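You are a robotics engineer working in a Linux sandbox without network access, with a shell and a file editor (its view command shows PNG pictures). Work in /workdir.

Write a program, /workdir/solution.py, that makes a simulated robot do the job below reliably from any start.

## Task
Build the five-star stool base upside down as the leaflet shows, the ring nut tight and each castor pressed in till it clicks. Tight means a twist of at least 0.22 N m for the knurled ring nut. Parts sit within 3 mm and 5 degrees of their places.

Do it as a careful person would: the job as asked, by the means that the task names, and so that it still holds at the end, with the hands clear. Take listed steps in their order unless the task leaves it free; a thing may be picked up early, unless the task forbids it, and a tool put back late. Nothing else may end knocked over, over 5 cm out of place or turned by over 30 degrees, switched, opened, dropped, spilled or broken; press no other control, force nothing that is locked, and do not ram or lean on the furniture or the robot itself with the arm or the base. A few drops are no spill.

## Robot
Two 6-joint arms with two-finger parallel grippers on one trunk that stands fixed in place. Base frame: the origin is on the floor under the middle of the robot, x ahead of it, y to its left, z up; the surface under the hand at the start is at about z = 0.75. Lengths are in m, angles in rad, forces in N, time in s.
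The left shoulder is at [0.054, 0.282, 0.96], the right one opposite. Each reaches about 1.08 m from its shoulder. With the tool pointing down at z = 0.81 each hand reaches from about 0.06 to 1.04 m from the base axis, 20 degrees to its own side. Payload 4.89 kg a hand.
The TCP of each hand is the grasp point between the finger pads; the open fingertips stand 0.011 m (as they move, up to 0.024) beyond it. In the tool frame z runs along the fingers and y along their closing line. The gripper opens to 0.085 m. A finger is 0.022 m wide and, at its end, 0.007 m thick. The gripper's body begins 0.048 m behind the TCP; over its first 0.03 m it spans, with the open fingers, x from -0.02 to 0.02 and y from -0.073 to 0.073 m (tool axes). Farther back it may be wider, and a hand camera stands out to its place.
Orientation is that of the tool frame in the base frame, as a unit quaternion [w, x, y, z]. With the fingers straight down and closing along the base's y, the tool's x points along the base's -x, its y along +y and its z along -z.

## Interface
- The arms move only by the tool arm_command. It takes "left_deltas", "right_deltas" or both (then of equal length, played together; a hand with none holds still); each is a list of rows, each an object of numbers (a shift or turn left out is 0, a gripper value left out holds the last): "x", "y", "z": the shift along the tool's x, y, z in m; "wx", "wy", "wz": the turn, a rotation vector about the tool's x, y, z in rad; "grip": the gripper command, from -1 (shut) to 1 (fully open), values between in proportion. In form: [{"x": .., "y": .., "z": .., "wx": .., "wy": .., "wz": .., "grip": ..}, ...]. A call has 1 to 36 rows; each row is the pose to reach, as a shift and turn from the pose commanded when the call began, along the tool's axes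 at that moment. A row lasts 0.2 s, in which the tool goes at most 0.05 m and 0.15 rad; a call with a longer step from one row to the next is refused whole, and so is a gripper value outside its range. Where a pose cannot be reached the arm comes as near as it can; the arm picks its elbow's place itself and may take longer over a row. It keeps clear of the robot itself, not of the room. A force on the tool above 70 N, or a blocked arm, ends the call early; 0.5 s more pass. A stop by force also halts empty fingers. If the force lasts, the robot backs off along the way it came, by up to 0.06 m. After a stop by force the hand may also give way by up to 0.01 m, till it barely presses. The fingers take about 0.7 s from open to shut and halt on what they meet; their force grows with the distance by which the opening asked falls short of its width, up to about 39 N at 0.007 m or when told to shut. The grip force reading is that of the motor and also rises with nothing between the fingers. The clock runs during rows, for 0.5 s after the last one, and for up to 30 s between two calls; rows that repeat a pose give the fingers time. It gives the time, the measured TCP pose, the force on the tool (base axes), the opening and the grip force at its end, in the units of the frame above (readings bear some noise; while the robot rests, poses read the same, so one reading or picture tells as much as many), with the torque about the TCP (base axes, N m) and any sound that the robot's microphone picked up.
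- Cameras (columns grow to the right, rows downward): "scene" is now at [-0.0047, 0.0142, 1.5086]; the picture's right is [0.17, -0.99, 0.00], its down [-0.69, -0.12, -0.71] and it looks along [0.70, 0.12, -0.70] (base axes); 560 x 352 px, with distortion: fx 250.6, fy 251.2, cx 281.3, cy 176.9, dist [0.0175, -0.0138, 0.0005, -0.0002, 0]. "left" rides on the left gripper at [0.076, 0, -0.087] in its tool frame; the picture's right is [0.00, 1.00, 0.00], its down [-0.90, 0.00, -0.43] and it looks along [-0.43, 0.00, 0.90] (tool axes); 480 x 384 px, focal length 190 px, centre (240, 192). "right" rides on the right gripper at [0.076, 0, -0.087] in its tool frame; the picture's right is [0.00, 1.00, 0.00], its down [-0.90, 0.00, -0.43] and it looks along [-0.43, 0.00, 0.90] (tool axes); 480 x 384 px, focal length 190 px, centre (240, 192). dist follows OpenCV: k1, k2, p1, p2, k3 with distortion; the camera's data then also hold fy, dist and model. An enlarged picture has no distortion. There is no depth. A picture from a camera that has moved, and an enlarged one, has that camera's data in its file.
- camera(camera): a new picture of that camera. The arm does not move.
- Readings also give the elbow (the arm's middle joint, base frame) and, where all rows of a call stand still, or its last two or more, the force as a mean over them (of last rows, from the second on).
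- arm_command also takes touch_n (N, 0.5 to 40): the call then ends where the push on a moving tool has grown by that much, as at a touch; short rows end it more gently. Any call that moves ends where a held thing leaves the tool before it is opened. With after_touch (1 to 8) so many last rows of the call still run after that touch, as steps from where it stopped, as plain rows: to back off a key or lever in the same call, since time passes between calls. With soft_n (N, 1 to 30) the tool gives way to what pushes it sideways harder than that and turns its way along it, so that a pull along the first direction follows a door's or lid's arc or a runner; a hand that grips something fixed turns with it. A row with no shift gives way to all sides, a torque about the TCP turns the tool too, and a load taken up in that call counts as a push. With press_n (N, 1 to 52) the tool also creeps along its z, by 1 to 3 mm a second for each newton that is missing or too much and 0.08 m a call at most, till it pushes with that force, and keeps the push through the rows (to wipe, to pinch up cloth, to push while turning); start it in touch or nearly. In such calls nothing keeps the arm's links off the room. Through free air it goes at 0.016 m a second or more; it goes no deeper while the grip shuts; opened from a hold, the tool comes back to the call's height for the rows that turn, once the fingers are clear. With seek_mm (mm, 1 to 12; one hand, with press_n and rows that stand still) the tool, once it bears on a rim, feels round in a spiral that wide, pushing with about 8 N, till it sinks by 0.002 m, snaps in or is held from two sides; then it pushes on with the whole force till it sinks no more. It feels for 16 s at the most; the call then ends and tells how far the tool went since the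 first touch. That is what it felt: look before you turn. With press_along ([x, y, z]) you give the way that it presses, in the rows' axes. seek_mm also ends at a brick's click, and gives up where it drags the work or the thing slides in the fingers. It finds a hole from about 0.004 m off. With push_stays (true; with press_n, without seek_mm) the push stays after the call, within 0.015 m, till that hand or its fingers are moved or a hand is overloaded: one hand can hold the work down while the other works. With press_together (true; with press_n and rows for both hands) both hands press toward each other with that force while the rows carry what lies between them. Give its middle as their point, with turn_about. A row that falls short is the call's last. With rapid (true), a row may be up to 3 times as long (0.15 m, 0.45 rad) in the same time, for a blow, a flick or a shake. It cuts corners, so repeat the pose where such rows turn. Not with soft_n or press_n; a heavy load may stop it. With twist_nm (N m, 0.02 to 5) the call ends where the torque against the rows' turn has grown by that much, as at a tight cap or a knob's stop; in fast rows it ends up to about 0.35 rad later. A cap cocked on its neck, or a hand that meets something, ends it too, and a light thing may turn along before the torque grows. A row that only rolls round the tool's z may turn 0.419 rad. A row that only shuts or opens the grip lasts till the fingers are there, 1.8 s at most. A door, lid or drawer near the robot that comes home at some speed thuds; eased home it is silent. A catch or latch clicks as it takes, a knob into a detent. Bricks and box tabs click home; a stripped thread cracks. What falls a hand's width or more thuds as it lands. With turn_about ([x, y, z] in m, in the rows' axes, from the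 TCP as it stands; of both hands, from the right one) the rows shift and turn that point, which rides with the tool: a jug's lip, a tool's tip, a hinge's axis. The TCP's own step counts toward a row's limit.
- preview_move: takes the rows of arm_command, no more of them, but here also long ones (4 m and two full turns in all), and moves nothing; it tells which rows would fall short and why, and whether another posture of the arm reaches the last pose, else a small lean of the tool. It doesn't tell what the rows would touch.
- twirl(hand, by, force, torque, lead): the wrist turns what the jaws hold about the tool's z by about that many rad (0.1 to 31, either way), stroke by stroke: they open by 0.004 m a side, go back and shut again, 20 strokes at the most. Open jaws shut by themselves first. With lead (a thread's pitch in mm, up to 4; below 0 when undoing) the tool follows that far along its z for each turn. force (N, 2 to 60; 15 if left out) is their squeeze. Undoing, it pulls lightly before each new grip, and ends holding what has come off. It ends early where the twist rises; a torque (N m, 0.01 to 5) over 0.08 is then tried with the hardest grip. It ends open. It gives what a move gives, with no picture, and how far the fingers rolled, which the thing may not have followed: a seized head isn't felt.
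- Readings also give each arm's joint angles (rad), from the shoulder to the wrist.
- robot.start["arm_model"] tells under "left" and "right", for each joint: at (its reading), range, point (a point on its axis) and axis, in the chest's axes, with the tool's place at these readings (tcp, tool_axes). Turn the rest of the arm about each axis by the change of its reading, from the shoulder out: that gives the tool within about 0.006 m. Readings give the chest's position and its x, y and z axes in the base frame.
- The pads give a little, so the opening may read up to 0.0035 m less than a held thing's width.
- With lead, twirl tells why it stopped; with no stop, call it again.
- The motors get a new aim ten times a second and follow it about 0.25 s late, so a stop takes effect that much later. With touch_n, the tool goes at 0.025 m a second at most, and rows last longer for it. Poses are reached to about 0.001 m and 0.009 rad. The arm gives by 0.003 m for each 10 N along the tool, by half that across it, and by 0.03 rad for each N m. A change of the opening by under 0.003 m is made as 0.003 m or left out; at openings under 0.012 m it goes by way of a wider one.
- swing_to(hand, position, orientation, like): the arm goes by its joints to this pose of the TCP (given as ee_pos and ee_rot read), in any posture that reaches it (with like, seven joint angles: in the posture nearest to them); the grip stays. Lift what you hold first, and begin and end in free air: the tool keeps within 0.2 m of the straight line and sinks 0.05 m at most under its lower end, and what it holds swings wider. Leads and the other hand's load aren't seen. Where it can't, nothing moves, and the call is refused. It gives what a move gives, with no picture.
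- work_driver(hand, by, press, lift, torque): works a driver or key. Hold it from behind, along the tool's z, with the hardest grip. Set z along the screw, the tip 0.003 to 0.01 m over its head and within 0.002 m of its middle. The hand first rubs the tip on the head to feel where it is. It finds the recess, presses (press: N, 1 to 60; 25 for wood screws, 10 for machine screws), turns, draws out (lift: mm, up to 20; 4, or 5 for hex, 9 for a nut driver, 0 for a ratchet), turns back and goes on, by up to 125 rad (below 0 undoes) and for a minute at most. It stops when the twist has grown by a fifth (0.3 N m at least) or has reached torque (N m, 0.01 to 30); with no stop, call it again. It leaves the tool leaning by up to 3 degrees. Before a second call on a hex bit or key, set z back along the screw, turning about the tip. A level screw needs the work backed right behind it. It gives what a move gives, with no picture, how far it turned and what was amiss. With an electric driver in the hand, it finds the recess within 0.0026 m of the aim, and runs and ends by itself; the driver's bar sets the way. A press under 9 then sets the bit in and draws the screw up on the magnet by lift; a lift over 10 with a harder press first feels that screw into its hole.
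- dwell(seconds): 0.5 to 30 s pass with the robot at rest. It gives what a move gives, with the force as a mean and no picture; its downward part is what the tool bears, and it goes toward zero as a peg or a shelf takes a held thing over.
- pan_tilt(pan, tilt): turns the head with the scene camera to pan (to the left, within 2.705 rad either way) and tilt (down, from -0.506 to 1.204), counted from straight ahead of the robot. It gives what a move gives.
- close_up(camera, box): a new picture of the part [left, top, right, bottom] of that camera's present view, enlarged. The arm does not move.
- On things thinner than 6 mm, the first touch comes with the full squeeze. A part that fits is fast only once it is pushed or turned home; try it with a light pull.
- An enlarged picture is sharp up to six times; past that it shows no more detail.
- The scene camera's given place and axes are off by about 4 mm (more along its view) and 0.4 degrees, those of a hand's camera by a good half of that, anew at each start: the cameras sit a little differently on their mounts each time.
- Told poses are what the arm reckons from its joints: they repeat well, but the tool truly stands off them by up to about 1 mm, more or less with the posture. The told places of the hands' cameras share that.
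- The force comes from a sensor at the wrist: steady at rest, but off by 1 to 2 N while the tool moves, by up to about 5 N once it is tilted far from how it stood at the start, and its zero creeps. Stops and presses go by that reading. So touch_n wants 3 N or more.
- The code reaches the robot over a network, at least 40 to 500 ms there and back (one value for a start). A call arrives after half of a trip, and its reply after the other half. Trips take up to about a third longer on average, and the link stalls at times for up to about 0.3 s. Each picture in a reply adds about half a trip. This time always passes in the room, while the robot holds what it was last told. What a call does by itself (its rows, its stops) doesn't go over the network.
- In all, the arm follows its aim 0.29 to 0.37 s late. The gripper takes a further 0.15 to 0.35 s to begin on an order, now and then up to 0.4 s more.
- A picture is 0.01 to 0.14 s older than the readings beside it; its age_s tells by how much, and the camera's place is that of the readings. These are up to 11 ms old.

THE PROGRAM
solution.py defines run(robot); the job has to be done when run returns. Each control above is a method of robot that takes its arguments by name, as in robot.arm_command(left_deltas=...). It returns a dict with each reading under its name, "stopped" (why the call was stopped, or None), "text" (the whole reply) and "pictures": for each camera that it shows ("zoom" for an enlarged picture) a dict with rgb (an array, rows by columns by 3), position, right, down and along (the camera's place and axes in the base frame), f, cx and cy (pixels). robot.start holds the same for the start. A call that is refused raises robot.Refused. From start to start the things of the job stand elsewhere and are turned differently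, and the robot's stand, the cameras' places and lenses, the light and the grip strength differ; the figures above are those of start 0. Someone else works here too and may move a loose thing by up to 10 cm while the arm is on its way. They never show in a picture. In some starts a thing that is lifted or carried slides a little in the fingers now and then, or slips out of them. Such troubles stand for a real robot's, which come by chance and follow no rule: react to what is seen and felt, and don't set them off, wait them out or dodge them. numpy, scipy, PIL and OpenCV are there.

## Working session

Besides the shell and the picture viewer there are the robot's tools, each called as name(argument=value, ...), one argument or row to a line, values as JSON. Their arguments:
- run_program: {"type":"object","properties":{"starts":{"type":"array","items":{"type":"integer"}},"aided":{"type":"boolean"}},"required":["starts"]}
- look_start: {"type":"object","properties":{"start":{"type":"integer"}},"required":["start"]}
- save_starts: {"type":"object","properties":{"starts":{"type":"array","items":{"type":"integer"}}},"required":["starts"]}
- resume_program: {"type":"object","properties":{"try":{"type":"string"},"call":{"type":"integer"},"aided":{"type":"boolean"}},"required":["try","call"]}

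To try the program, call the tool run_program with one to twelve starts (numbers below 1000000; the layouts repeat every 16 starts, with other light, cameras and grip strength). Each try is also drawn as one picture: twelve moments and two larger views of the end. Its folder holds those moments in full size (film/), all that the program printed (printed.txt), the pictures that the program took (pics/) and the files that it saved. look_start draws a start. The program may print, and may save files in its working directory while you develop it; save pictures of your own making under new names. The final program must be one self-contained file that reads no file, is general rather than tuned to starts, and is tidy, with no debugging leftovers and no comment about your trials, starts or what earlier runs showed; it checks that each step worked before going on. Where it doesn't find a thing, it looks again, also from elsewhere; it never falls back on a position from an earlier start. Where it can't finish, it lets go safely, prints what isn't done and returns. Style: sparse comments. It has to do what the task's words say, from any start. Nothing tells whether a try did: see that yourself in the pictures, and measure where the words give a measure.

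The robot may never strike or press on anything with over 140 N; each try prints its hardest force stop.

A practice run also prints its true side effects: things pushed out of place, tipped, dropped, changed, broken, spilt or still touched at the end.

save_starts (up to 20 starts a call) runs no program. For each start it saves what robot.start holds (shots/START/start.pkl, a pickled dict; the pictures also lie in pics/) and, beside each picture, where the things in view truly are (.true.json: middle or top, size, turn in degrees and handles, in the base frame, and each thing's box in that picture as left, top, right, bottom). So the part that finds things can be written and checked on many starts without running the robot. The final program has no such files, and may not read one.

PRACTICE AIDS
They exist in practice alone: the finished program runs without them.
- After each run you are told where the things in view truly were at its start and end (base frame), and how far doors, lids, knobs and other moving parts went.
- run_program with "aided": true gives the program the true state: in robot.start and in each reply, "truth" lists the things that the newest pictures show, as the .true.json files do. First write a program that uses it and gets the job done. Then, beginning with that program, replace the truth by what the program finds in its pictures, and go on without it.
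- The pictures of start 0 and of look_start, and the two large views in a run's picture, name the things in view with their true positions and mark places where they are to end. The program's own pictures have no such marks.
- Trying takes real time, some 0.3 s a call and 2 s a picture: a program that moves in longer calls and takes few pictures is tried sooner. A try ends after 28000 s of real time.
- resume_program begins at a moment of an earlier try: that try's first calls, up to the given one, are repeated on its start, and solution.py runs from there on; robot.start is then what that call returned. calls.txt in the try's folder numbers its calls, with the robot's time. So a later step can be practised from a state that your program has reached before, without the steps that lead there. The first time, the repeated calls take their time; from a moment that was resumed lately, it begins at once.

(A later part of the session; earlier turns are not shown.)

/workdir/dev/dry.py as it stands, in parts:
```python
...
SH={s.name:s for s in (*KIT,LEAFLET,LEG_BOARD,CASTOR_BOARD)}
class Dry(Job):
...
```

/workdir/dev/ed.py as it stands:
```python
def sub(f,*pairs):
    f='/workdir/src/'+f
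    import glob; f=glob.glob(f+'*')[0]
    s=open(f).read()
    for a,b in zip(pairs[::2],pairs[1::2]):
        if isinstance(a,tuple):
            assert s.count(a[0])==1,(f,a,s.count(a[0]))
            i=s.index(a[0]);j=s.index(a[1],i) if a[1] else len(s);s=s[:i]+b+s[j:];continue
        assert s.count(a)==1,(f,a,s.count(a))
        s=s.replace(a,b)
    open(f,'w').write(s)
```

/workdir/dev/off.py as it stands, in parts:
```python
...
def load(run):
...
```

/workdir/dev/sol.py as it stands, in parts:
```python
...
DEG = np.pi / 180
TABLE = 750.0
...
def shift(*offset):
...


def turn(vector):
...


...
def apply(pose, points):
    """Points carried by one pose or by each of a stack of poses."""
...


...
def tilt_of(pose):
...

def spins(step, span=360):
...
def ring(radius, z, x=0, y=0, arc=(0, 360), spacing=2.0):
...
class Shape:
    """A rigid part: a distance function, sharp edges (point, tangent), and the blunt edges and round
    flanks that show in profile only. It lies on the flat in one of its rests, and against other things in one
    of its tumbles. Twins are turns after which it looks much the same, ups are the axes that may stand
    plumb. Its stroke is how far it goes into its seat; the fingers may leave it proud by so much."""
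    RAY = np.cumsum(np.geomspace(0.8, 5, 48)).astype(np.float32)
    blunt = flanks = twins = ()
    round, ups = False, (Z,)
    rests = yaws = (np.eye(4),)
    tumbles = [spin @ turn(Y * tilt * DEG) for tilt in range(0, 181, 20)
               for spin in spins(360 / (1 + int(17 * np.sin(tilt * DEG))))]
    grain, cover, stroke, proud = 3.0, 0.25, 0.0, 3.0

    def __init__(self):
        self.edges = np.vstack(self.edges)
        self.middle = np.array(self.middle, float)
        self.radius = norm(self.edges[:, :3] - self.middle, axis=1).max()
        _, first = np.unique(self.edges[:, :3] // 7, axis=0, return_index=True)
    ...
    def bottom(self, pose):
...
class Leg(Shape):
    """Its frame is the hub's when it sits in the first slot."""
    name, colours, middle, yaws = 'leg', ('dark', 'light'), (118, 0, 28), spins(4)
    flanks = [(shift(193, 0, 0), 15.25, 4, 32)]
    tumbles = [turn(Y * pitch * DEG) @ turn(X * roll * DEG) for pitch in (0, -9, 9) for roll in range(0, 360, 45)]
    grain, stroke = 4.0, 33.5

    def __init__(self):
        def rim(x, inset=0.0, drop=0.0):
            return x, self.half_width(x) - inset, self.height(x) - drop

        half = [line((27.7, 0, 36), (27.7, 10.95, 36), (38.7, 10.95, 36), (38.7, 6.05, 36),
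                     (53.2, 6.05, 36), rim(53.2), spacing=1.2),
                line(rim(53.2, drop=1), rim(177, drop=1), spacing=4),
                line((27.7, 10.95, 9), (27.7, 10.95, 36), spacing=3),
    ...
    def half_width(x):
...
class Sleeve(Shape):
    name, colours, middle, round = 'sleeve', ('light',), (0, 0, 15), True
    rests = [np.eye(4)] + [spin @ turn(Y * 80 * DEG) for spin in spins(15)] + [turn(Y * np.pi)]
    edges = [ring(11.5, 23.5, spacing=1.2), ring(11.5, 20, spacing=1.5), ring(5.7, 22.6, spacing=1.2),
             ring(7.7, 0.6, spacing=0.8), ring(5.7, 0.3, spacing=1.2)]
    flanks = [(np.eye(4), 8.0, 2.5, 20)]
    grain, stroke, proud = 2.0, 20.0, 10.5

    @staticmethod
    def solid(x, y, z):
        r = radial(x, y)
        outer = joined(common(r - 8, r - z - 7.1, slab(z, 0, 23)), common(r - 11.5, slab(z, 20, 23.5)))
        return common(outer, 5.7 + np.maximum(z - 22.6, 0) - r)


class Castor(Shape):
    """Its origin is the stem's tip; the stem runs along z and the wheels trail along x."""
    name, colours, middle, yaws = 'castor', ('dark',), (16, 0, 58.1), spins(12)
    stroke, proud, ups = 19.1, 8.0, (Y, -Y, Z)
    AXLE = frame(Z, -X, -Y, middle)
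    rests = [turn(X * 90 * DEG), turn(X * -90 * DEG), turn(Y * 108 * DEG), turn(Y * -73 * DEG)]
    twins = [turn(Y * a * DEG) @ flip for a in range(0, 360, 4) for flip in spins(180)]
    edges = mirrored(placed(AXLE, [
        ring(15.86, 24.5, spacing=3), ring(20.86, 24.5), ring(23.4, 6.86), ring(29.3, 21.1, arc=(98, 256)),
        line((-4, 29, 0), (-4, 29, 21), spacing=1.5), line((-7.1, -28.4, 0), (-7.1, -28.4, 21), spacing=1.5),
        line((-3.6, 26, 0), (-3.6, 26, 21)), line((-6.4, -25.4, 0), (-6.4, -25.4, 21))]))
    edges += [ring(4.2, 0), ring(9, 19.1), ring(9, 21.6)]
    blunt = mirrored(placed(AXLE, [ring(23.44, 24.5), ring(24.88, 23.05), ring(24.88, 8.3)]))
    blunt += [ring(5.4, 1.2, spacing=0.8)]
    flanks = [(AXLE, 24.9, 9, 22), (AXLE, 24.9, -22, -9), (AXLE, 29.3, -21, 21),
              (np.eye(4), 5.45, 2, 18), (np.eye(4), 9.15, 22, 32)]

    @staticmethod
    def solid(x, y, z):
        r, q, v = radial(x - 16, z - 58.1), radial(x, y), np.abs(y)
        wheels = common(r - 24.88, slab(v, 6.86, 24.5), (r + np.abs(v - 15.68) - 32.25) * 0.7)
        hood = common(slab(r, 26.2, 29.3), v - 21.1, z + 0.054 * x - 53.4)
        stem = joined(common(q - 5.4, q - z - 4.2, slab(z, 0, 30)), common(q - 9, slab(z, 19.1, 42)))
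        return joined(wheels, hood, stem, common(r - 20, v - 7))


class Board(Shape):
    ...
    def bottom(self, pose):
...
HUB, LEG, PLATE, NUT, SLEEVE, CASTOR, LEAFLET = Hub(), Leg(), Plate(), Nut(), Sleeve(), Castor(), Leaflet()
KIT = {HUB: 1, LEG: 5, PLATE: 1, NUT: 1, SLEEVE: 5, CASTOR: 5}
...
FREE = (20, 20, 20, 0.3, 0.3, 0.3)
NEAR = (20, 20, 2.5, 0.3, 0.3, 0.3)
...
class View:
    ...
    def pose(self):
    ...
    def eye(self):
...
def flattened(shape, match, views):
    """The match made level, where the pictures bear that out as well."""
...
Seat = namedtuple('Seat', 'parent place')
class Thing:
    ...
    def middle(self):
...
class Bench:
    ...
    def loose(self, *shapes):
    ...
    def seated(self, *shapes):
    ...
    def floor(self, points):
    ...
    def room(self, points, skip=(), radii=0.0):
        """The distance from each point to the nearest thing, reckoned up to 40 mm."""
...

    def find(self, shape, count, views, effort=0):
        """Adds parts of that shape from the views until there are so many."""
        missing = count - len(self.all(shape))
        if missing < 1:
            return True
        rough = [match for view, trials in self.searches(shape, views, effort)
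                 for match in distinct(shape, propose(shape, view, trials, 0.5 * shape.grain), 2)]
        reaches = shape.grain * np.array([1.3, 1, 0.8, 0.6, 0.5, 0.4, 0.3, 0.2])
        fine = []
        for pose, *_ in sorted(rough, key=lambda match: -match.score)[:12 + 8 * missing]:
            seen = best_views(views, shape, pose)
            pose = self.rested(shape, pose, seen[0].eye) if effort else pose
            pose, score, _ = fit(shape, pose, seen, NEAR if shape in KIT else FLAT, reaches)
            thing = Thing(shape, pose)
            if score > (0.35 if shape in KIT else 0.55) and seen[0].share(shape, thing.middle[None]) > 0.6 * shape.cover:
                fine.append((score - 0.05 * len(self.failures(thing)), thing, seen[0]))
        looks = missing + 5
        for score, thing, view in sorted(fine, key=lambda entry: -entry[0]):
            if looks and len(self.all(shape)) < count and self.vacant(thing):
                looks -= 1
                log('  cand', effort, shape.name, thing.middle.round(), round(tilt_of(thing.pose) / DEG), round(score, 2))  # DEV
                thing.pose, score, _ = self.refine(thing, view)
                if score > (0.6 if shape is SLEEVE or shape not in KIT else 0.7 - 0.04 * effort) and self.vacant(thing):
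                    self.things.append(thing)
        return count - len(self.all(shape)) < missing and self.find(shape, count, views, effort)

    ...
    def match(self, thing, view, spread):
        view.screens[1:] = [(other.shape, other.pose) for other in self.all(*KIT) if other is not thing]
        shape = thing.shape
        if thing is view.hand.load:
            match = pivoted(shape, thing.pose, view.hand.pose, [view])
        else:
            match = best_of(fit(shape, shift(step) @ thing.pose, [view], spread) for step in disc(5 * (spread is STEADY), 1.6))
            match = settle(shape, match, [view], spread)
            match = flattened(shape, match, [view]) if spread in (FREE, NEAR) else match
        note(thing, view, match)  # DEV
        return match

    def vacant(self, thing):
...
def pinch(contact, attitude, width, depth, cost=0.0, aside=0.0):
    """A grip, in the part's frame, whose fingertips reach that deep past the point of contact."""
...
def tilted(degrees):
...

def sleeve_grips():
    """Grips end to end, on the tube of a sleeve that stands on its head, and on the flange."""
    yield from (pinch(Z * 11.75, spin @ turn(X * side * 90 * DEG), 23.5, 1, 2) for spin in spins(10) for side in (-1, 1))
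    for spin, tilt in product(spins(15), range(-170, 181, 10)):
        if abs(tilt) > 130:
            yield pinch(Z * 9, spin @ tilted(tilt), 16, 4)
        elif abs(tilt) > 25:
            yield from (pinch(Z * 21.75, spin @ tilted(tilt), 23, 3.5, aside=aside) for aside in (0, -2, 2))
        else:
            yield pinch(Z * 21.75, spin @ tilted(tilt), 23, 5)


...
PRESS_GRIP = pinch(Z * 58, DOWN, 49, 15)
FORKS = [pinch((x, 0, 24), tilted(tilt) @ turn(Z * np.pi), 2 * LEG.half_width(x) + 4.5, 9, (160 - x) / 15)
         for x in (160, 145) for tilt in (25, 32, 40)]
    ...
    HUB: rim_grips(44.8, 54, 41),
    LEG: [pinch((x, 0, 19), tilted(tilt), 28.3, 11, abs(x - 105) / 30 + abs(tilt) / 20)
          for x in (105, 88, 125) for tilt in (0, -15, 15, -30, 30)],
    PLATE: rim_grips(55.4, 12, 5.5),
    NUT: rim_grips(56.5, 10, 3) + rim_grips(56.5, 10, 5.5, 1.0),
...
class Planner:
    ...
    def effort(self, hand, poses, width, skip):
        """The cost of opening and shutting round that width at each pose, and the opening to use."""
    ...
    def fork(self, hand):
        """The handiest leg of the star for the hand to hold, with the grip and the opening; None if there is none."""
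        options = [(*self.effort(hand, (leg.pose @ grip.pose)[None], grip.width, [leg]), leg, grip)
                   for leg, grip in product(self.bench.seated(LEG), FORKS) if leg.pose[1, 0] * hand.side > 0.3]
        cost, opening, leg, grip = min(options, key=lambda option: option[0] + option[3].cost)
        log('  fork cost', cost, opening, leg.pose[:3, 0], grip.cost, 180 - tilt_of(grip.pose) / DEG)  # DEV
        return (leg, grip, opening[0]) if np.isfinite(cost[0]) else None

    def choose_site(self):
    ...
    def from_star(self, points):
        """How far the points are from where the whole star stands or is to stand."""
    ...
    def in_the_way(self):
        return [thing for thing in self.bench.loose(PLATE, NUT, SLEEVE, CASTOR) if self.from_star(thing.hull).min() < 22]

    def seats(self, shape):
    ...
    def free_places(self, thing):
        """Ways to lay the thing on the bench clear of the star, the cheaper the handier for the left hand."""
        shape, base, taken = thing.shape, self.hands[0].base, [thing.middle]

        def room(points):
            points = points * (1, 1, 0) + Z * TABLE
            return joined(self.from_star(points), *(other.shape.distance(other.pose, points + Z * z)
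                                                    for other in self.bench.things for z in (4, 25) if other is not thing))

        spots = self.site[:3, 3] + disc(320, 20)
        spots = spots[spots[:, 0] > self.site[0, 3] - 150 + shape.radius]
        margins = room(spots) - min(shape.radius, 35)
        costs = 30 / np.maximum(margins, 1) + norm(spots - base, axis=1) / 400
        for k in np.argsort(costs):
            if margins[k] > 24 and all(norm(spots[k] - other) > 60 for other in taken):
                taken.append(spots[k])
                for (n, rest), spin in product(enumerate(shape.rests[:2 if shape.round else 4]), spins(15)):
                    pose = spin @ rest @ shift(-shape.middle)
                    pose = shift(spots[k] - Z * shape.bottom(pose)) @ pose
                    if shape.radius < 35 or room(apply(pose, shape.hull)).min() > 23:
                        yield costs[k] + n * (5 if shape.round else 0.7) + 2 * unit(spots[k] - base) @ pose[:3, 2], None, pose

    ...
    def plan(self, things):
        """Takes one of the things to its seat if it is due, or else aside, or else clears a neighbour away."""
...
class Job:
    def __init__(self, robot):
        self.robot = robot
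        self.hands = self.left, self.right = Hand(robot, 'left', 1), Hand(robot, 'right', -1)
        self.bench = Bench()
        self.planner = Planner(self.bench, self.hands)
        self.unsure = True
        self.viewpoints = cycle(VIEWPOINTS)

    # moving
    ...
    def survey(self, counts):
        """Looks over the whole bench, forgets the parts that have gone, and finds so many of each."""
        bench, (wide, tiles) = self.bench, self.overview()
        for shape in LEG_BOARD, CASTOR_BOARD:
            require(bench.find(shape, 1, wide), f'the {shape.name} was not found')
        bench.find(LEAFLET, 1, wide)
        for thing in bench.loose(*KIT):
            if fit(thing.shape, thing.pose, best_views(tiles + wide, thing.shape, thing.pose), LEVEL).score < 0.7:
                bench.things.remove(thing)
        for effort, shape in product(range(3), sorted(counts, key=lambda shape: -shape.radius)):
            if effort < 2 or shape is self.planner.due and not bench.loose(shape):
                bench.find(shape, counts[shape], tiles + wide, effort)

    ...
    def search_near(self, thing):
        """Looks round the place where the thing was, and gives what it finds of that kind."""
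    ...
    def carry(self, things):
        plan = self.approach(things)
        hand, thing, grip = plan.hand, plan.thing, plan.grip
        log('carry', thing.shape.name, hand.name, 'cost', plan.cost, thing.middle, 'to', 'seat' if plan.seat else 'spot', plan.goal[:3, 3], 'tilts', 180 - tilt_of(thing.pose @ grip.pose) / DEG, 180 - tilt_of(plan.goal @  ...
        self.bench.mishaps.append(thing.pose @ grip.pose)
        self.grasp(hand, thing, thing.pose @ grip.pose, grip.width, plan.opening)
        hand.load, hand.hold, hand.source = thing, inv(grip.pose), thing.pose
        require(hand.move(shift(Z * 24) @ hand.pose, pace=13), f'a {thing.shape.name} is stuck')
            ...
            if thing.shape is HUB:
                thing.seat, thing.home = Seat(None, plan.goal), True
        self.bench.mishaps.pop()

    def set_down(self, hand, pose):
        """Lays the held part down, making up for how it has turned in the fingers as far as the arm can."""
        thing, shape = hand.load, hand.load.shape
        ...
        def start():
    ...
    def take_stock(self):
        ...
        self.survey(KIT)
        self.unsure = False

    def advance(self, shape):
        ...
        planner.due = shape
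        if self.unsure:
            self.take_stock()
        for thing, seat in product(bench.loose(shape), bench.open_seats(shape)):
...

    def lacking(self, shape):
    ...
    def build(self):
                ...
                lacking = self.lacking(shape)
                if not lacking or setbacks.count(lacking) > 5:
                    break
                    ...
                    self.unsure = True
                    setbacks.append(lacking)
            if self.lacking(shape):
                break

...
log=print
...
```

run_program(
  starts=[12,20,22,51,9],
)

```text
start 12: the program ran to its end; ended at 112 s after 55 calls; force stops 0; side effects: none; picture: runs/024_start12/film.png
truly, at the start (base frame, m): slotted hub middle [0.79, 0.138, 0.783], turned -25.0 degrees; aluminium leg middle [0.608, 0.475, 0.777], turned -90.0 degrees; nylon sleeve middle [0.607, -0.183, 0.771], turned -74.0 degrees; aluminium leg middle [0.664, 0.475, 0.777], turned -90.0 degrees; nylon sleeve middle [0.773, -0.073, 0.76], turned 157.0 degrees; aluminium leg middle [0.72, 0.476, 0.777], turned -90.0 degrees; nylon sleeve middle [0.567, -0.106, 0.762], turned -33.0 degrees; aluminium leg middle [0.776, 0.476, 0.777], turned -90.0 degrees; nylon sleeve middle [0.988, -0.115, 0.762], turned -104.0 degrees; aluminium leg middle [0.832, 0.476, 0.777], turned -90.0 degrees; nylon sleeve middle [0.836, -0.118, 0.771], turned 50.0 degrees; retaining plate middle [0.922, 0.522, 0.767], turned -90.0 degrees; push-in castor middle [0.565, -0.301, 0.782], turned -22.0 degrees; push-in castor middle [0.751, -0.213, 0.783], turned -169.0 degrees; push-in castor middle [0.754, -0.307, 0.783], turned 12.0 degrees; push-in castor middle [0.82, -0.213, 0.803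], turned -90.0 degrees
truly, at the end (base frame, m): slotted hub middle [0.79, 0.138, 0.783], turned -25.0 degrees; aluminium leg middle [0.608, 0.475, 0.777], turned -90.0 degrees; nylon sleeve middle [0.607, -0.183, 0.771], turned -74.0 degrees; aluminium leg middle [0.664, 0.475, 0.777], turned -90.0 degrees; nylon sleeve middle [0.773, -0.073, 0.76], turned 157.0 degrees; aluminium leg middle [0.72, 0.476, 0.777], turned -90.0 degrees; nylon sleeve middle [0.567, -0.106, 0.762], turned -33.0 degrees; aluminium leg middle [0.776, 0.476, 0.777], turned -90.0 degrees; nylon sleeve middle [0.988, -0.115, 0.762], turned -104.0 degrees; aluminium leg middle [0.832, 0.476, 0.777], turned -90.0 degrees; nylon sleeve middle [0.836, -0.118, 0.771], turned 50.0 degrees; retaining plate middle [0.922, 0.522, 0.767], turned -90.0 degrees; push-in castor middle [0.565, -0.301, 0.782], turned -22.0 degrees; push-in castor middle [0.751, -0.213, 0.783], turned -169.0 degrees; push-in castor middle [0.82, -0.213, 0.803], turned -90.0 degrees; push-in castor middle [0.946, -0.243, 0.783], turned -103.0 degrees

start 20: the program ran to its end; ended at 120 s after 55 calls; force stops 0; side effects: none; picture: runs/024_start20/film.png
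truly, at the start (base frame, m): slotted hub middle [0.722, 0.17, 0.783], turned 45.0 degrees; aluminium leg middle [0.631, 0.547, 0.777], turned -87.0 degrees; nylon sleeve middle [0.647, -0.109, 0.771], turned -91.0 degrees; aluminium leg middle [0.687, 0.55, 0.777], turned -87.0 degrees; nylon sleeve middle [0.736, -0.064, 0.771], turned -96.0 degrees; aluminium leg middle [0.743, 0.553, 0.777], turned -87.0 degrees; nylon sleeve middle [0.728, 0.01, 0.759], turned -175.0 degrees; aluminium leg middle [0.799, 0.557, 0.777], turned -87.0 degrees; aluminium leg middle [0.855, 0.56, 0.777], turned -87.0 degrees; nylon sleeve middle [0.841, -0.027, 0.771], turned 49.0 degrees; retaining plate middle [0.943, 0.611, 0.767], turned -87.0 degrees; push-in castor middle [0.595, -0.209, 0.783], turned -14.0 degrees; push-in castor middle [0.713, -0.13, 0.785], turned 36.0 degrees; push-in castor middle [0.795, -0.203, 0.783], turned -1.0 degrees; push-in castor middle [0.866, -0.117, 0.785], turned 175.0 degrees; push-in castor middle [0.962, -0.151, 0.776], turned -76.0 degrees
truly, at the end (base frame, m): slotted hub middle [0.722, 0.17, 0.783], turned 45.0 degrees; aluminium leg middle [0.631, 0.547, 0.777], turned -87.0 degrees; nylon sleeve middle [0.648, -0.206, 0.771], turned -90.0 degrees; aluminium leg middle [0.687, 0.55, 0.777], turned -87.0 degrees; nylon sleeve middle [0.736, -0.064, 0.771], turned -96.0 degrees; aluminium leg middle [0.743, 0.553, 0.777], turned -87.0 degrees; nylon sleeve middle [0.728, 0.01, 0.759], turned -175.0 degrees; aluminium leg middle [0.799, 0.557, 0.777], turned -87.0 degrees; nylon sleeve middle [0.976, -0.074, 0.762], turned 18.0 degrees; aluminium leg middle [0.855, 0.56, 0.777], turned -87.0 degrees; nylon sleeve middle [0.841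, -0.027, 0.771], turned 49.0 degrees; retaining plate middle [0.943, 0.611, 0.767], turned -87.0 degrees; push-in castor middle [0.595, -0.209, 0.783], turned -14.0 degrees; push-in castor middle [0.713, -0.13, 0.785], turned 36.0 degrees; push-in castor middle [0.795, -0.203, 0.783], turned -1.0 degrees; push-in castor middle [0.866, -0.117, 0.785], turned 175.0 degrees

start 22: the program ran to its end; ended at 116 s after 55 calls; force stops 0; side effects: none; picture: runs/024_start22/film.png
truly, at the start (base frame, m): slotted hub middle [0.774, 0.265, 0.783], turned 127.0 degrees; aluminium leg middle [0.627, 0.544, 0.777], turned -86.0 degrees; nylon sleeve middle [0.629, -0.051, 0.771], turned -111.0 degrees; aluminium leg middle [0.683, 0.548, 0.777], turned -86.0 degrees; nylon sleeve middle [0.594, -0.137, 0.771], turned -3.0 degrees; aluminium leg middle [0.739, 0.552, 0.777], turned -86.0 degrees; nylon sleeve middle [0.758, -0.118, 0.771], turned 51.0 degrees; aluminium leg middle [0.795, 0.556, 0.777], turned -86.0 degrees; nylon sleeve middle [0.983, -0.009, 0.762], turned 146.0 degrees; aluminium leg middle [0.851, 0.559, 0.777], turned -86.0 degrees; nylon sleeve middle [0.951, -0.109, 0.759], turned -151.0 degrees; retaining plate middle [0.938, 0.611, 0.767], turned -86.0 degrees; push-in castor middle [0.607, -0.198, 0.803], turned -86.0 degrees; push-in castor middle [0.672, -0.121, 0.803], turned -86.0 degrees; push-in castor middle [0.738, -0.199, 0.783], turned 33.0 degrees; push-in castor middle [0.812, -0.111, 0.803], turned -86.0 degrees
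truly, at the end (base frame, m): slotted hub middle [0.774, 0.265, 0.783], turned 127.0 degrees; aluminium leg middle [0.627, 0.544, 0.777], turned -86.0 degrees; nylon sleeve middle [0.629, -0.051, 0.771], turned -111.0 degrees; aluminium leg middle [0.683, 0.548, 0.777], turned -86.0 degrees; nylon sleeve middle [0.594, -0.137, 0.771], turned -3.0 degrees; aluminium leg middle [0.739, 0.552, 0.777], turned -86.0 degrees; nylon sleeve middle [0.758, -0.118, 0.771], turned 51.0 degrees; aluminium leg middle [0.795, 0.556, 0.777], turned -86.0 degrees; nylon sleeve middle [0.983, -0.009, 0.762], turned 146.0 degrees; aluminium leg middle [0.851, 0.559, 0.777], turned -86.0 degrees; nylon sleeve middle [0.951, -0.109, 0.759], turned -151.0 degrees; retaining plate middle [0.938, 0.611, 0.767], turned -86.0 degrees; push-in castor middle [0.672, -0.121, 0.803], turned -86.0 degrees; push-in castor middle [0.738, -0.199, 0.783], turned 33.0 degrees; push-in castor middle [0.812, -0.111, 0.803], turned -86.0 degrees; push-in castor middle [0.96, -0.166, 0.78], turned 170.0 degrees

start 51: the program ran to its end; ended at 131 s after 55 calls; force stops 0; side effects: none; picture: runs/024_start51/film.png
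truly, at the start (base frame, m): slotted hub middle [0.78, 0.237, 0.783], turned -13.0 degrees; aluminium leg middle [0.607, 0.574, 0.777], turned -90.0 degrees; nylon sleeve middle [0.683, -0.083, 0.772], turned 76.0 degrees; aluminium leg middle [0.663, 0.574, 0.777], turned -90.0 degrees; nylon sleeve middle [0.755, -0.104, 0.771], turned 113.0 degrees; aluminium leg middle [0.719, 0.574, 0.777], turned -90.0 degrees; nylon sleeve middle [0.683, -0.129, 0.771], turned -125.0 degrees; aluminium leg middle [0.775, 0.574, 0.777], turned -90.0 degrees; nylon sleeve middle [0.797, -0.049, 0.771], turned -14.0 degrees; aluminium leg middle [0.831, 0.574, 0.777], turned -90.0 degrees; nylon sleeve middle [0.918, -0.07, 0.771], turned 61.0 degrees; retaining plate middle [0.922, 0.62, 0.767], turned -90.0 degrees; push-in castor middle [0.599, -0.202, 0.783], turned 0.0 degrees; push-in castor middle [0.618, -0.112, 0.783], turned 12.0 degrees; push-in castor middle [0.702, -0.189, 0.783], turned 85.0 degrees; push-in castor middle [0.847, -0.108, 0.783], turned 69.0 degrees
truly, at the end (base frame, m): slotted hub middle [0.78, 0.237, 0.783], turned -13.0 degrees; aluminium leg middle [0.607, 0.574, 0.777], turned -90.0 degrees; nylon sleeve middle [0.683, -0.083, 0.772], turned 76.0 degrees; aluminium leg middle [0.663, 0.574, 0.777], turned -90.0 degrees; nylon sleeve middle [0.755, -0.104, 0.771], turned 113.0 degrees; aluminium leg middle [0.719, 0.574, 0.777], turned -90.0 degrees; nylon sleeve middle [0.683, -0.129, 0.771], turned -125.0 degrees; aluminium leg middle [0.775, 0.574, 0.777], turned -90.0 degrees; nylon sleeve middle [0.797, -0.049, 0.771], turned -14.0 degrees; aluminium leg middle [0.831, 0.574, 0.777], turned -90.0 degrees; nylon sleeve middle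 [0.918, -0.07, 0.771], turned 61.0 degrees; retaining plate middle [0.922, 0.62, 0.767], turned -90.0 degrees; push-in castor middle [0.599, -0.202, 0.783], turned 0.0 degrees; push-in castor middle [0.618, -0.112, 0.783], turned 12.0 degrees; push-in castor middle [0.702, -0.189, 0.783], turned 85.0 degrees; push-in castor middle [0.847, -0.108, 0.783], turned 69.0 degrees

start 9: the program ran to its end; ended at 124 s after 57 calls; force stops 0; side effects: none; picture: runs/024_start9/film.png
truly, at the start (base frame, m): slotted hub middle [0.759, 0.28, 0.783], turned -71.0 degrees; aluminium leg middle [0.599, 0.576, 0.777], turned -91.0 degrees; nylon sleeve middle [0.568, -0.227, 0.762], turned 180.0 degrees; aluminium leg middle [0.655, 0.574, 0.777], turned -91.0 degrees; nylon sleeve middle [0.764, -0.092, 0.771], turned 123.0 degrees; aluminium leg middle [0.711, 0.573, 0.777], turned -91.0 degrees; nylon sleeve middle [0.707, -0.024, 0.771], turned -139.0 degrees; aluminium leg middle [0.767, 0.572, 0.777], turned -91.0 degrees; nylon sleeve middle [0.794, 0.103, 0.762], turned -21.0 degrees; aluminium leg middle [0.823, 0.57, 0.777], turned -91.0 degrees; nylon sleeve middle [0.821, -0.017, 0.771], turned 165.0 degrees; retaining plate middle [0.979, 0.609, 0.765], turned -75.0 degrees; push-in castor middle [0.636, -0.188, 0.783], turned 55.0 degrees; push-in castor middle [0.712, -0.127, 0.783], turned -57.0 degrees; push-in castor middle [0.809, -0.202, 0.783], turned -67.0 degrees; push-in castor middle [0.82, -0.113, 0.803], turned -90.0 degrees
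truly, at the end (base frame, m): slotted hub middle [0.759, 0.28, 0.783], turned -71.0 degrees; aluminium leg middle [0.599, 0.576, 0.777], turned -91.0 degrees; aluminium leg middle [0.655, 0.574, 0.777], turned -91.0 degrees; nylon sleeve middle [0.764, -0.092, 0.771], turned 123.0 degrees; aluminium leg middle [0.711, 0.573, 0.777], turned -91.0 degrees; nylon sleeve middle [0.707, -0.024, 0.771], turned -139.0 degrees; aluminium leg middle [0.767, 0.572, 0.777], turned -91.0 degrees; nylon sleeve middle [0.794, 0.103, 0.762], turned -21.0 degrees; aluminium leg middle [0.823, 0.57, 0.777], turned -91.0 degrees; nylon sleeve middle [0.821, -0.017, 0.771], turned 165.0 degrees; retaining plate middle [0.979, 0.609, 0.765], turned -75.0 degrees; push-in castor middle [0.712, -0.127, 0.783], turned -57.0 degrees; push-in castor middle [0.809, -0.202, 0.783], turned -67.0 degrees; push-in castor middle [0.82, -0.113, 0.803], turned -90.0 degrees; push-in castor middle [0.991, -0.104, 0.774], turned 141.0 degrees; knurled ring nut middle [0.941, 0.485, 0.766], turned 155.0 degrees
```

```bash
cd /workdir && for d in runs/024*; do echo $d; grep "MOUNT\|SLEEVE" $d/log.txt | cut -d' ' -f5- | cut -c1-190; done
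```

```text
runs/024_start12
old [-2.7   0.49 -2.85] [-0.15 -0.03 -0.12] 0.9 bottom 759.18 at170 [-2.78  0.95 -2.85] dz [ 0.1  0.1  0.2  0.   0.   0.1 -0.3]
new [-2.4   1.29 -2.47] [ 0.09 -0.14  0.06] 0.87 bottom 759.13 at170 [-2.82  1.02 -2.47] dz [-0.1 -0.1  0.  -0.1 -0.2  0.  -0.5]
all [-2.44  1.39 -2.48] [ 0.12 -0.13  0.07] 0.87 bottom 759.15 at170 [-2.83  1.04 -2.48] dz [-0.  -0.1  0.  -0.1 -0.2 -0.  -0.5]
old [-3.24  1.84 -2.65] [0.2  0.08 0.02] 0.96 bottom 762.85 at170 [-2.99  1.24 -2.66] dz [-0.2  0.2 -0.3  0.1  0.  -0.4 -0.3]
new [-3.31  1.59 -2.97] [0.12 0.09 0.06] 0.92 bottom 762.76 at170 [-3.03  1.22 -2.97] dz [ 0.1  0.6  0.   0.3  0.3 -0.1  0. ]
all [-2.81  1.24 -2.97] [ 0.04 -0.03  0.05] 0.91 bottom 762.76 at170 [-2.9   1.13 -2.97] dz [ 0.1  0.5 -0.   0.3  0.1  0.   0. ]
bottom 759.68 tilt 0.0
bottom 750.68 tilt 0.0
bottom 752.28 tilt 79.78
runs/024_start20
old [-3.21  0.86 -0.05] [-0.06 -0.16 -0.08] 0.86 bottom 758.4 at170 [-3.67  1.05 -0.05] dz [ 0.2 -0.2  0.  -0.4 -0.7 -0.  -0.4]
new [-3.34  0.35 -0.41] [-0.22 -0.14 -0.01] 0.87 bottom 758.44 at170 [-3.75  1.   -0.41] dz [ 0.4  0.1  0.3 -0.2 -0.3  0.2 -0.1]
all [-3.86  0.53 -0.43] [-0.17 -0.    0.  ] 0.86 bottom 758.46 at170 [-3.87  1.04 -0.43] dz [ 0.5  0.1  0.4 -0.2 -0.  -0.  -0. ]
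old [-3.33  0.91 -0.48] [-0.05 -0.12 -0.02] 0.91 bottom 758.68 at170 [-3.69  1.05 -0.48] dz [ 0.2  0.2 -0.1 -0.3 -0.4  0.4 -0.1]
new [-3.91  1.11 -0.31] [ 0.01  0.05 -0.01] 0.9 bottom 758.63 at170 [-3.77  1.07 -0.31] dz [ 0.1  0.1 -0.2 -0.4 -0.2 -0.  -0.2]
all [-3.67  1.03 -0.34] [-0.01 -0.02 -0.02] 0.89 bottom 758.66 at170 [-3.72  1.06 -0.34] dz [ 0.1  0.1 -0.2 -0.4 -0.3  0.1 -0.2]
bottom 764.17 tilt 10.6
bottom 759.14 tilt 0.0
bottom 750.0 tilt 0.0
runs/024_start22
old [-2.16  1.9   2.4 ] [-0.3   0.05  0.08] 0.94 bottom 761.67 at170 [-2.02  2.78  2.4 ] dz [-0.3  0.2 -0.1 -0.2 -0.4 -0.5 -0.7]
new [-2.35  2.13  1.74] [-0.27  0.13 -0.12] 0.91 bottom 761.61 at170 [-1.97  2.94  1.73] dz [ 0.4  0.9  0.6  0.1  0.3  0.2 -0.1]
all [-2.73  1.84  1.76] [-0.35  0.23 -0.1 ] 0.9 bottom 761.6 at170 [-2.04  2.88  1.76] dz [ 0.4  0.9  0.5  0.4  0.4 -0.  -0.1]
old [-3.3   3.06  2.19] [-0.06  0.34  0.19] 0.95 bottom 762.22 at170 [-2.28  3.25  2.19] dz [-0.5  0.2 -0.2 -0.2  0.2 -0.9 -0.3]
new [-2.64  1.83  1.21] [-0.45  0.21 -0.16] 0.91 bottom 761.92 at170 [-2.    3.15  1.2 ] dz [0.3 0.9 0.4 0.4 0.5 0.3 0.5]
all [-2.69  1.75  1.24] [-0.47  0.23 -0.16] 0.91 bottom 761.95 at170 [-2.01  3.13  1.23] dz [0.2 0.9 0.4 0.4 0.4 0.2 0.4]
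bottom 760.39 tilt 0.0
bottom 758.9 tilt 0.0
bottom 749.94 tilt 0.0
runs/024_start51
old [ 0.16 -1.84  1.15] [ 0.07  0.14 -0.2 ] 0.92 bottom 758.57 at170 [ 0.57 -2.06  1.15] dz [ 0.2  0.2  0.1 -0.4  0.4 -0.3 -0.2]
new [ 0.19 -2.19  0.99] [-0.03  0.15 -0.28] 0.91 bottom 758.56 at170 [ 0.63 -2.11  0.99] dz [ 0.3  0.3  0.2 -0.3  0.4 -0.2 -0.1]
all [ 0.42 -2.19  0.98] [-0.03  0.09 -0.29] 0.91 bottom 758.58 at170 [ 0.68 -2.11  0.98] dz [ 0.3  0.3  0.2 -0.3  0.3 -0.  -0.1]
old [ 0.49 -1.64 -0.02] [ 0.07  0.03 -0.13] 0.95 bottom 759.63 at170 [ 0.57 -1.86 -0.02] dz [ 0.   0.1  0.1 -0.1  0.2 -0.1  0. ]
new [ 0.38 -1.55 -0.2 ] [ 0.1   0.1  -0.37] 0.93 bottom 759.6 at170 [ 0.67 -1.83 -0.2 ] dz [0.3 0.4 0.4 0.2 0.4 0.2 0.2]
all [ 0.71 -1.53 -0.19] [ 0.1   0.01 -0.38] 0.93 bottom 759.59 at170 [ 0.74 -1.83 -0.19] dz [0.3 0.4 0.4 0.1 0.2 0.4 0.2]
bottom 759.67 tilt 0.0
bottom 759.31 tilt 0.0
bottom 759.7 tilt 7.31
runs/024_start9
old [-2.39  0.47 -3.38] [-0.14 -0.07 -0.08] 0.86 bottom 758.84 at170 [-2.61  0.89 -3.38] dz [ 0.2 -0.1  0.1 -0.4  0.3 -0.4 -0.2]
new [-2.02  1.05 -2.95] [ 0.05 -0.17 -0.12] 0.86 bottom 758.75 at170 [-2.52  0.91 -2.95] dz [ 0.  -0.3 -0.1 -0.6 -0.1 -0.4 -0.4]
all [-1.9   0.95 -2.97] [ 0.02 -0.2  -0.13] 0.85 bottom 758.76 at170 [-2.49  0.9  -2.97] dz [ 0.  -0.3 -0.1 -0.5 -0.2 -0.3 -0.4]
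old [-2.63  0.4  -3.32] [-0.15 -0.02 -0.02] 0.85 bottom 758.66 at170 [-2.68  0.84 -3.32] dz [-0.1  0.1  0.  -0.2  0.3 -0.4 -0.1]
new [-2.06  1.56 -2.92] [ 0.19 -0.18  0.01] 0.84 bottom 758.62 at170 [-2.59  0.99 -2.92] dz [-0.1 -0.  -0.1 -0.4 -0.  -0.3 -0.3]
all [-1.96  1.35 -2.93] [ 0.13 -0.2  -0.  ] 0.85 bottom 758.61 at170 [-2.57  0.96 -2.93] dz [-0.2 -0.  -0.1 -0.4 -0.1 -0.2 -0.3]
bottom 759.88 tilt 0.0
bottom 751.42 tilt 0.0
bottom 751.47 tilt 0.0
```

```bash
cd /workdir && grep -B9 "SETBACK the fingers missed" runs/022_start12/log.txt | cut -c1-200; grep -A40 "SETBACK the fingers missed" runs/022_start12/log.txt | grep "sleeve\|grip" | head -8 | cut -c1-200
```

```text
[69 t94 c52]   see#30 sleeve 0.85 moved [-0.04 -0.05  0.27] [ 0.12  0.   -0.04] at [773.6  -84.95 758.31] tilt 79.93
[69 t94 c52]   cand 0 sleeve [ 990. -116.  765.] 1 0.87
[70 t94 c52]   see#31 sleeve 0.93 moved [-1.82 -0.11  1.9 ] [-0.04  0.92  0.04] at [ 988.26 -116.53  751.72] tilt 0.0
[70 t94 c52]   cand 0 sleeve [ 838. -119.  774.] 2 0.83
[71 t94 c52]   see#32 sleeve 0.85 moved [-0.92 -0.18  1.18] [-1.01  1.87  0.01] at [ 836.63 -119.2   760.11] tilt 0.0
[71 t94 c53] site [717.04 130.33 750.  ] 0.0 1.42
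[75 t141 c54]   see#33 sleeve 0.96 moved [-0.57  1.39  4.02] [ 0.07 -5.01 -0.87] at [773.04 -83.54 762.25] tilt 79.63
[75 t141 c54] carry sleeve right cost 4.24 [773.71 -68.8  764.95] to spot [657.04 290.33 749.7 ] tilts 29.63 50.0
[78 t147 c54]   grip 0.0 23 [-0.2  0.1  0.6]
[78 t147 c54] SETBACK the fingers missed a sleeve
[78 t147 c54] SETBACK the fingers missed a sleeve
[94 t164 c61]   cand 0 sleeve [774. -98. 761.] 80 0.91
[95 t164 c61]   see#35 sleeve 0.82 moved [-0.21 -0.14  0.81] [ 0.95 -0.11  0.32] at [ 759.   -100.81  758.93] tilt 80.02
[99 t186 c62]   see#36 sleeve 0.94 moved [ 0.11 -0.89  1.45] [-4.35 -1.48 -0.66] at [ 759.15 -101.73  760.21] tilt 79.38
[101 t191 c63]   see#37 sleeve 0.86 moved [-1.61  0.85  0.08] [-30.17  -6.84  -5.96] at [ 757.6  -100.91  760.02] tilt 78.33
[101 t191 c63] carry sleeve left cost 8.0 [772.02 -98.12 763.06] to spot [667.49 279.88 757.85] tilts 1.67 0.0
[104 t197 c63]   grip 22.4 23 [ 0.1 -0.6  0.3]
[106 t201 c63] SETBACK a sleeve slipped out of the fingers
```

```bash
cd /workdir/dev && cat > e1.py <<'EOF'
from ed import sub
sub('60', '''        options = [(*self.effort(hand, (leg.pose @ grip.pose)[None], grip.width, [leg]), leg, grip)
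                   for leg, grip in product(self.bench.seated(LEG), FORKS) if leg.pose[1, 0] * hand.side > 0.3]
        cost, opening, leg, grip = min(options, key=lambda option: option[0] + option[3].cost)
        log('  fork cost', cost, opening, leg.pose[:3, 0], grip.cost, 180 - tilt_of(grip.pose) / DEG)  # DEV
        return (leg, grip, opening[0]) if np.isfinite(cost[0]) else None
''', '''        legs = sorted(self.bench.seated(LEG), key=lambda leg: -hand.side * leg.middle[1])
        for leg, grip in product(legs[:2], FORKS):
            (cost,), (opening,) = self.effort(hand, (leg.pose @ grip.pose)[None], grip.width, [leg])
            if cost < 3:
                log('  fork cost', cost, opening, leg.pose[:3, 0], 180 - tilt_of(grip.pose) / DEG)  # DEV
                return leg, grip, opening
''', '"""The handiest leg of the star for the hand to hold, with the grip and the opening; None if there is none."""', '"""A leg on the hand\'s side of the star that it can hold, with the grip and the opening."""',
"2 * LEG.half_width(x) + 4.5, 9, (160 - x) / 15)", "2 * LEG.half_width(x) + 4.5, 9)",
"def sleeve_grips():", '''def leg_grips():
    """Grips from above, and shallow ones from a flank or from beneath for a leg that has fallen over."""
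    for x, tilt in product((105, 88, 125), (0, -15, 15, -30, 30)):
        half, height, cost = LEG.half_width(x), LEG.height(x), abs(x - 105) / 30 + abs(tilt) / 20
        yield pinch((x, 0, 19), tilted(tilt), 28.3, 11, cost)
        faces = (-90, half, height / 2, height), (90, -half, height / 2, height), (180, 0, 0, 28.3)
        for (roll, y, z, width), flip in product(faces, spins(180)):
            yield pinch((x, y, z), turn(X * roll * DEG) @ tilted(tilt) @ flip, width, 7, cost)


def sleeve_grips():''',
('    LEG: [pinch((x, 0, 19)', '    PLATE: rim_grips'), '    LEG: [*leg_grips()],\n',
"enumerate(shape.rests[:2 if shape.round else 4])", "enumerate(shape.landings)",
'''        return [thing for thing in self.bench.loose(PLATE, NUT, SLEEVE, CASTOR) if self.from_star(thing.hull).min() < 22]
''', '''        """Loose parts that lie where the star is to stand; legs only once the others are gone."""
        things = [thing for thing in self.bench.loose(*KIT)
                  if thing.shape is not HUB and self.from_star(thing.hull).min() < 22]
        return [thing for thing in things if thing.shape is not LEG] or things
''')
sub('20', "    rests = yaws = (np.eye(4),)\n", "    rests = landings = yaws = (np.eye(4),)\n",
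"    grain, stroke = 4.0, 33.5\n", "    landings = [turn(X * roll * DEG) for roll in (0, 38, -38, 128, -128)]\n    grain, stroke, ups = 4.0, 33.5, (Z, Y, -Y, -Z)\n",
"    edges = [ring(11.5, 23.5, spacing=1.2)", "    landings = rests[:2]\n    edges = [ring(11.5, 23.5, spacing=1.2)",
"    rests = [turn(X * 90 * DEG), turn(X * -90", "    rests = landings = [turn(X * 90 * DEG), turn(X * -90",
('    """A rigid part: a distance', '    RAY = '), '''    """A rigid part: a distance function, sharp edges (point, tangent), and the blunt edges and round flanks
    that show in profile only. It lies on the flat in one of its rests, against other things in one of its
    tumbles, and may be let go in one of its landings. Twins are turns after which it looks much the same, ups
    are the axes that may stand plumb. Its stroke is how far it goes into its seat; the fingers may leave it
    proud by so much."""
''')
sub('40', "    def find(self, shape, count, views, effort=0):", '''    def grounded(self, shape, pose, eye):
        """The pose slid along the line of sight down to the bench or board, if it seems to hover just over it."""
        points, ray = apply(pose, shape.edges[:, :3]), apply(pose, shape.middle) - eye
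        height = (points[:, 2] - self.floor(points)).min()
        return shift(ray * height / -ray[2]) @ pose if 0 < height < 7 else pose

    def find(self, shape, count, views, effort=0):''',
'''            match = flattened(shape, match, [view]) if spread in (FREE, NEAR) else match
''', '''            match = flattened(shape, match, [view]) if spread in (FREE, NEAR) else match
            if shape is SLEEVE and not thing.seat:
                match = match._replace(pose=self.grounded(shape, match.pose, view.eye))
''')
sub('70', "        self.unsure = True\n        self.viewpoints", "        self.doubts = 1\n        self.viewpoints",
"            if effort < 2 or shape is self.planner.due and not bench.loose(shape):", "            if effort < 2 or self.doubts > 1 and shape is self.planner.due and not bench.loose(shape):",
"        self.unsure = False\n", "        self.doubts = 0\n", "        if self.unsure:\n", "        if self.doubts:\n",
'''                    self.unsure = True
                    setbacks.append(lacking)
''', '''                    setbacks.append(lacking)
                    self.doubts = setbacks.count(lacking)
''', "if not lacking or setbacks.count(lacking) > 5:", "if not lacking or self.doubts > 7:",
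'''                thing.seat, thing.home = Seat(None, plan.goal), True
        self.bench.mishaps.pop()
''', '''                thing.seat, thing.home = Seat(None, plan.goal), True
            elif thing.shape is LEG:
                self.search_near(thing)
        self.bench.mishaps.pop()
''')
EOF
python3 e1.py && cat > dry2.py <<'EOF'
from dry import *
import dry
class D2(Dry):
    def carry(self,things):
        n=len(self.bench.seated(LEG))
        if things[0].shape is LEG and n in (1,4) and n not in self.done:
            self.done.append(n); p=self.planner.plan(things); roll={1:90,4:-90}[n]*(2 if self.s%2 and n==1 else 1)
            q=p.goal@shift(45,0,0)@turn(X*roll*DEG); p.thing.pose=shift(Z*(TABLE-LEG.bottom(q)))@q; self.out.append(f'topple {n} {roll}'); return
        Dry.carry(self,things)
        for t in self.bench.loose(LEG):
            r=np.arctan2(t.pose[2,1],t.pose[2,2])/DEG
            if abs(r)%90>20 and abs(r)%90<70:
                q=t.pose@turn(X*-np.sign(r)*38*DEG); t.pose=shift(Z*(TABLE-LEG.bottom(q)))@q
    def advance(self,shape):
        if shape is PLATE: raise KeyboardInterrupt
        Dry.advance(self,shape)
def one(s):
    job=D2(types.SimpleNamespace(start=pickle.load(open(f'/workdir/shots/{s%16}/start.pkl','rb')),Refused=KeyError));job.out=[];job.done=[];job.s=s
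    sol.log=lambda *a:job.out.append('!!'+str(a[1])) if a[0]=='SETBACK' else None
    sol.print=lambda *a:None
    job.bench.things=[Thing(SH[n],p) for n,p in pickle.load(open(f'found/{s}_0.pkl','rb'))]
    job.left.calibrated=True
    try: job.build()
    except KeyboardInterrupt: pass
    return f'{s} lacking {job.lacking(LEG)}\n   '+'\n   '.join([o for o in job.out if o[:3] in('leg','top','!!n')][:8])
for o in mp.Pool(2).imap(one,[int(a) for a in sys.argv[1:]] or range(16,32)): print(o,flush=True)
EOF
export OMP_NUM_THREADS=1 OPENBLAS_NUM_THREADS=1; python3 dry2.py
```

```text
16 lacking 1
   topple 1 90
   leg[742.  18.]/90 l c5.4 0>38 SPOT[1038.  109.]/128 3s
   topple 4 -90
   !!no way leg [952.  57. 781.]/38
   !!no way leg [952.  57. 781.]/38
   !!no way leg [952.  57. 781.]/38
   !!no way leg [952.  57. 781.]/38
   !!no way leg [952.  57. 781.]/38
17 lacking 1
   topple 1 180
   leg[784.  73.]/180 l c8.2 0>52 SPOT[985.  30.]/128 3s
   topple 4 -90
   !!no way leg [876. 306. 781.]/38
   !!no way leg [876. 306. 781.]/38
   !!no way leg [876. 306. 781.]/38
   !!no way leg [876. 306. 781.]/38
   !!no way leg [876. 306. 781.]/38multiprocessing.pool.RemoteTraceback: 
"""
Traceback (most recent call last):
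  File "/workdir/dev/dry2.py", line 23, in one
    try: job.build()
         ~~~~~~~~~^^
  File "/workdir/dev/sol.py", line 1793, in build
    self.advance(shape)
    ~~~~~~~~~~~~^^^^^^^
  File "/workdir/dev/dry2.py", line 16, in advance
    Dry.advance(self,shape)
    ~~~~~~~~~~~^^^^^^^^^^^^
  File "/workdir/dev/sol.py", line 1780, in advance
    self.carry(shape in (HUB, LEG) and planner.in_the_way() or things)
    ~~~~~~~~~~^^^^^^^^^^^^^^^^^^^^^^^^^^^^^^^^^^^^^^^^^^^^^^^^^^^^^^^^
  File "/workdir/dev/dry2.py", line 8, in carry
    q=p.goal@shift(45,0,0)@turn(X*roll*DEG); p.thing.pose=shift(Z*(TABLE-LEG.bottom(q)))@q; self.out.append(f'topple {n} {roll}'); return
      ^^^^^^
AttributeError: 'NoneType' object has no attribute 'goal'
"""

The above exception was the direct cause of the following exception:

Traceback (most recent call last):
  File "/workdir/dev/dry2.py", line 26, in <module>
    for o in mp.Pool(2).imap(one,[int(a) for a in sys.argv[1:]] or range(16,32)): print(o,flush=True)
             ~~~~~~~~~~~~~~~^^^^^^^^^^^^^^^^^^^^^^^^^^^^^^^^^^^^^^^^^^^^^^^^^^^^
AttributeError: 'NoneType' object has no attribute 'goal'
```

```bash
cd /workdir/dev && cat > e1.py <<'EOF'
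from ed import sub
sub('20', "    rests = landings = yaws = (np.eye(4),)\n", "    rests = yaws = (np.eye(4),)\n    landings = [(np.eye(4), 0)]\n",
"[turn(X * roll * DEG) for roll in (0, 38, -38, 128, -128)]", "[(turn(X * roll * DEG), abs(roll) / 20) for roll in (0, 38, -38, 128, -128)]",
"    landings = rests[:2]\n", "    landings = [*zip(rests, (0, 5))]\n",
"    rests = landings = [turn(X * 90 * DEG), turn(X * -90", "    rests = [turn(X * 90 * DEG), turn(X * -90",
"    twins = [turn(Y * a * DEG) @ flip", "    landings = [*zip(rests, (0, 0.7, 1.4, 2.1))]\n    twins = [turn(Y * a * DEG) @ flip",
"may be let go in one of its landings. Twins are turns after which it looks much the same, ups\n    are the axes that may stand plumb. Its stroke is how far it goes into its seat; the fingers may leave it\n    proud by so much.",
"may be let go in one of its landings, each at a cost. Twins are turns after which it looks much\n    the same, ups are the axes that may stand plumb. Its stroke is how far it goes into its seat; the fingers\n    may leave it proud by so much.")
sub('60', "for (n, rest), spin in product(enumerate(shape.landings), spins(15)):", "for (rest, cost), spin in product(shape.landings, spins(15)):",
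"yield costs[k] + n * (5 if shape.round else 0.7) + 2 *", "yield costs[k] + cost + 2 *",
'''        margins = room(spots) - min(shape.radius, 35)
''', '''        if shape is LEG:
            spots = spots[norm((spots - base)[:, :2], axis=1) < 880]
        margins = room(spots) - min(shape.radius, 35)
''')
EOF
python3 e1.py; sed -i 's/n in (1,4) and n not in self.done:/n==(1,4)[self.s%4>0] and n not in self.done:/; s/roll={1:90,4:-90}\[n\]\*(2 if self.s%2 and n==1 else 1)/roll=(90,-90,180)[self.s%3]/' dry2.py
export OMP_NUM_THREADS=1 OPENBLAS_NUM_THREADS=1; python3 dry2.py | uniq
```

```text
16 lacking 0
   topple 1 -90
   leg[796.  35.]/90 l c8.4 0>52 SPOT[800. 275.]/38 2s
17 lacking 1
   topple 4 180
   leg[602. 324.]/180 l c12.1 0>52 SPOT[1002.  400.]/128 1s
   leg[896. 342.]/90 l c9.5 0>52 SPOT[1052.  405.]/38 1s
   !!no way leg [934. 405. 778.]/0
18 lacking 0
   topple 4 90
   leg[599. 248.]/90 l c9.2 0>52 SPOT[801. 156.]/38 1s
19 lacking 1
   topple 4 -90
   leg[578. 302.]/90 l c8.0 0>52 SPOT[996. 396.]/38 2s
   !!no way leg [882. 365. 778.]/0
20 lacking 1
   topple 1 180
   leg[773.  62.]/180 l c12.4 0>52 SPOT[991. 389.]/128 1s
   leg[884. 331.]/90 l c9.5 0>52 SPOT[1032.  424.]/38 1s
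   !!no way leg [918. 394. 778.]/0
21 lacking 0
   topple 4 90
   leg[595. 237.]/90 l c8.4 0>52 SPOT[1004.  165.]/38 1s
22 lacking 1
   topple 4 -90
   leg[572. 291.]/90 l c8.0 0>52 SPOT[990. 385.]/38 1s
   !!no way leg [876. 355. 778.]/0
23 lacking 1
   topple 4 180
   leg[593. 276.]/180 l c12.2 0>52 SPOT[993. 352.]/128 1s
   leg[886. 294.]/90 l c8.3 0>52 SPOT[1034.  387.]/38 1s
   !!no way leg [920. 356. 778.]/0
24 lacking 0
   topple 1 90
   leg[751. 119.]/90 l c8.3 0>52 SPOT[777. 358.]/38 1s
25 lacking 0
   topple 4 -90
   leg[592. 177.]/90 l c8.2 0>52 SPOT[1030.  356.]/38 1s
26 lacking 1
   topple 4 180
   leg[595. 317.]/180 l c15.0 15>54 SPOT[1005.  119.]/128 2s
   leg[887. 147.]/90 l c10.8 0>38 SPOT[859. 400.]/128 2s
   leg[922. 297.]/90 l c11.9 0>38 SPOT[1005.  119.]/128 2s
   leg[887. 147.]/90 l c10.8 0>38 SPOT[859. 400.]/128 2s
   leg[922. 297.]/90 l c11.9 0>38 SPOT[1005.  119.]/128 2s
   leg[887. 147.]/90 l c10.8 0>38 SPOT[859. 400.]/128 2s
   leg[922. 297.]/90 l c11.9 0>38 SPOT[1005.  119.]/128 2s
27 lacking 0
   topple 4 90
   leg[616. 349.]/90 l c8.7 0>52 SPOT[781. 306.]/38 1s
28 lacking 0
   topple 1 -90
   leg[793. -16.]/90 l c8.5 0>52 SPOT[802. 344.]/38 1s
29 lacking 1
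   topple 4 180
   leg[602. 319.]/180 l c12.1 0>52 SPOT[1002.  395.]/128 1s
   leg[895. 338.]/90 l c8.4 0>52 SPOT[1043.  431.]/38 1s
   !!no way leg [929. 400. 778.]/0
30 lacking 0
   topple 4 90
   leg[611. 450.]/90 l c8.5 0>52 SPOT[775. 407.]/38 1s
31 lacking 1
   topple 4 -90
   leg[577. 303.]/90 l c8.1 0>52 SPOT[995. 398.]/38 1s
   !!no way leg [881. 367. 778.]/0
```

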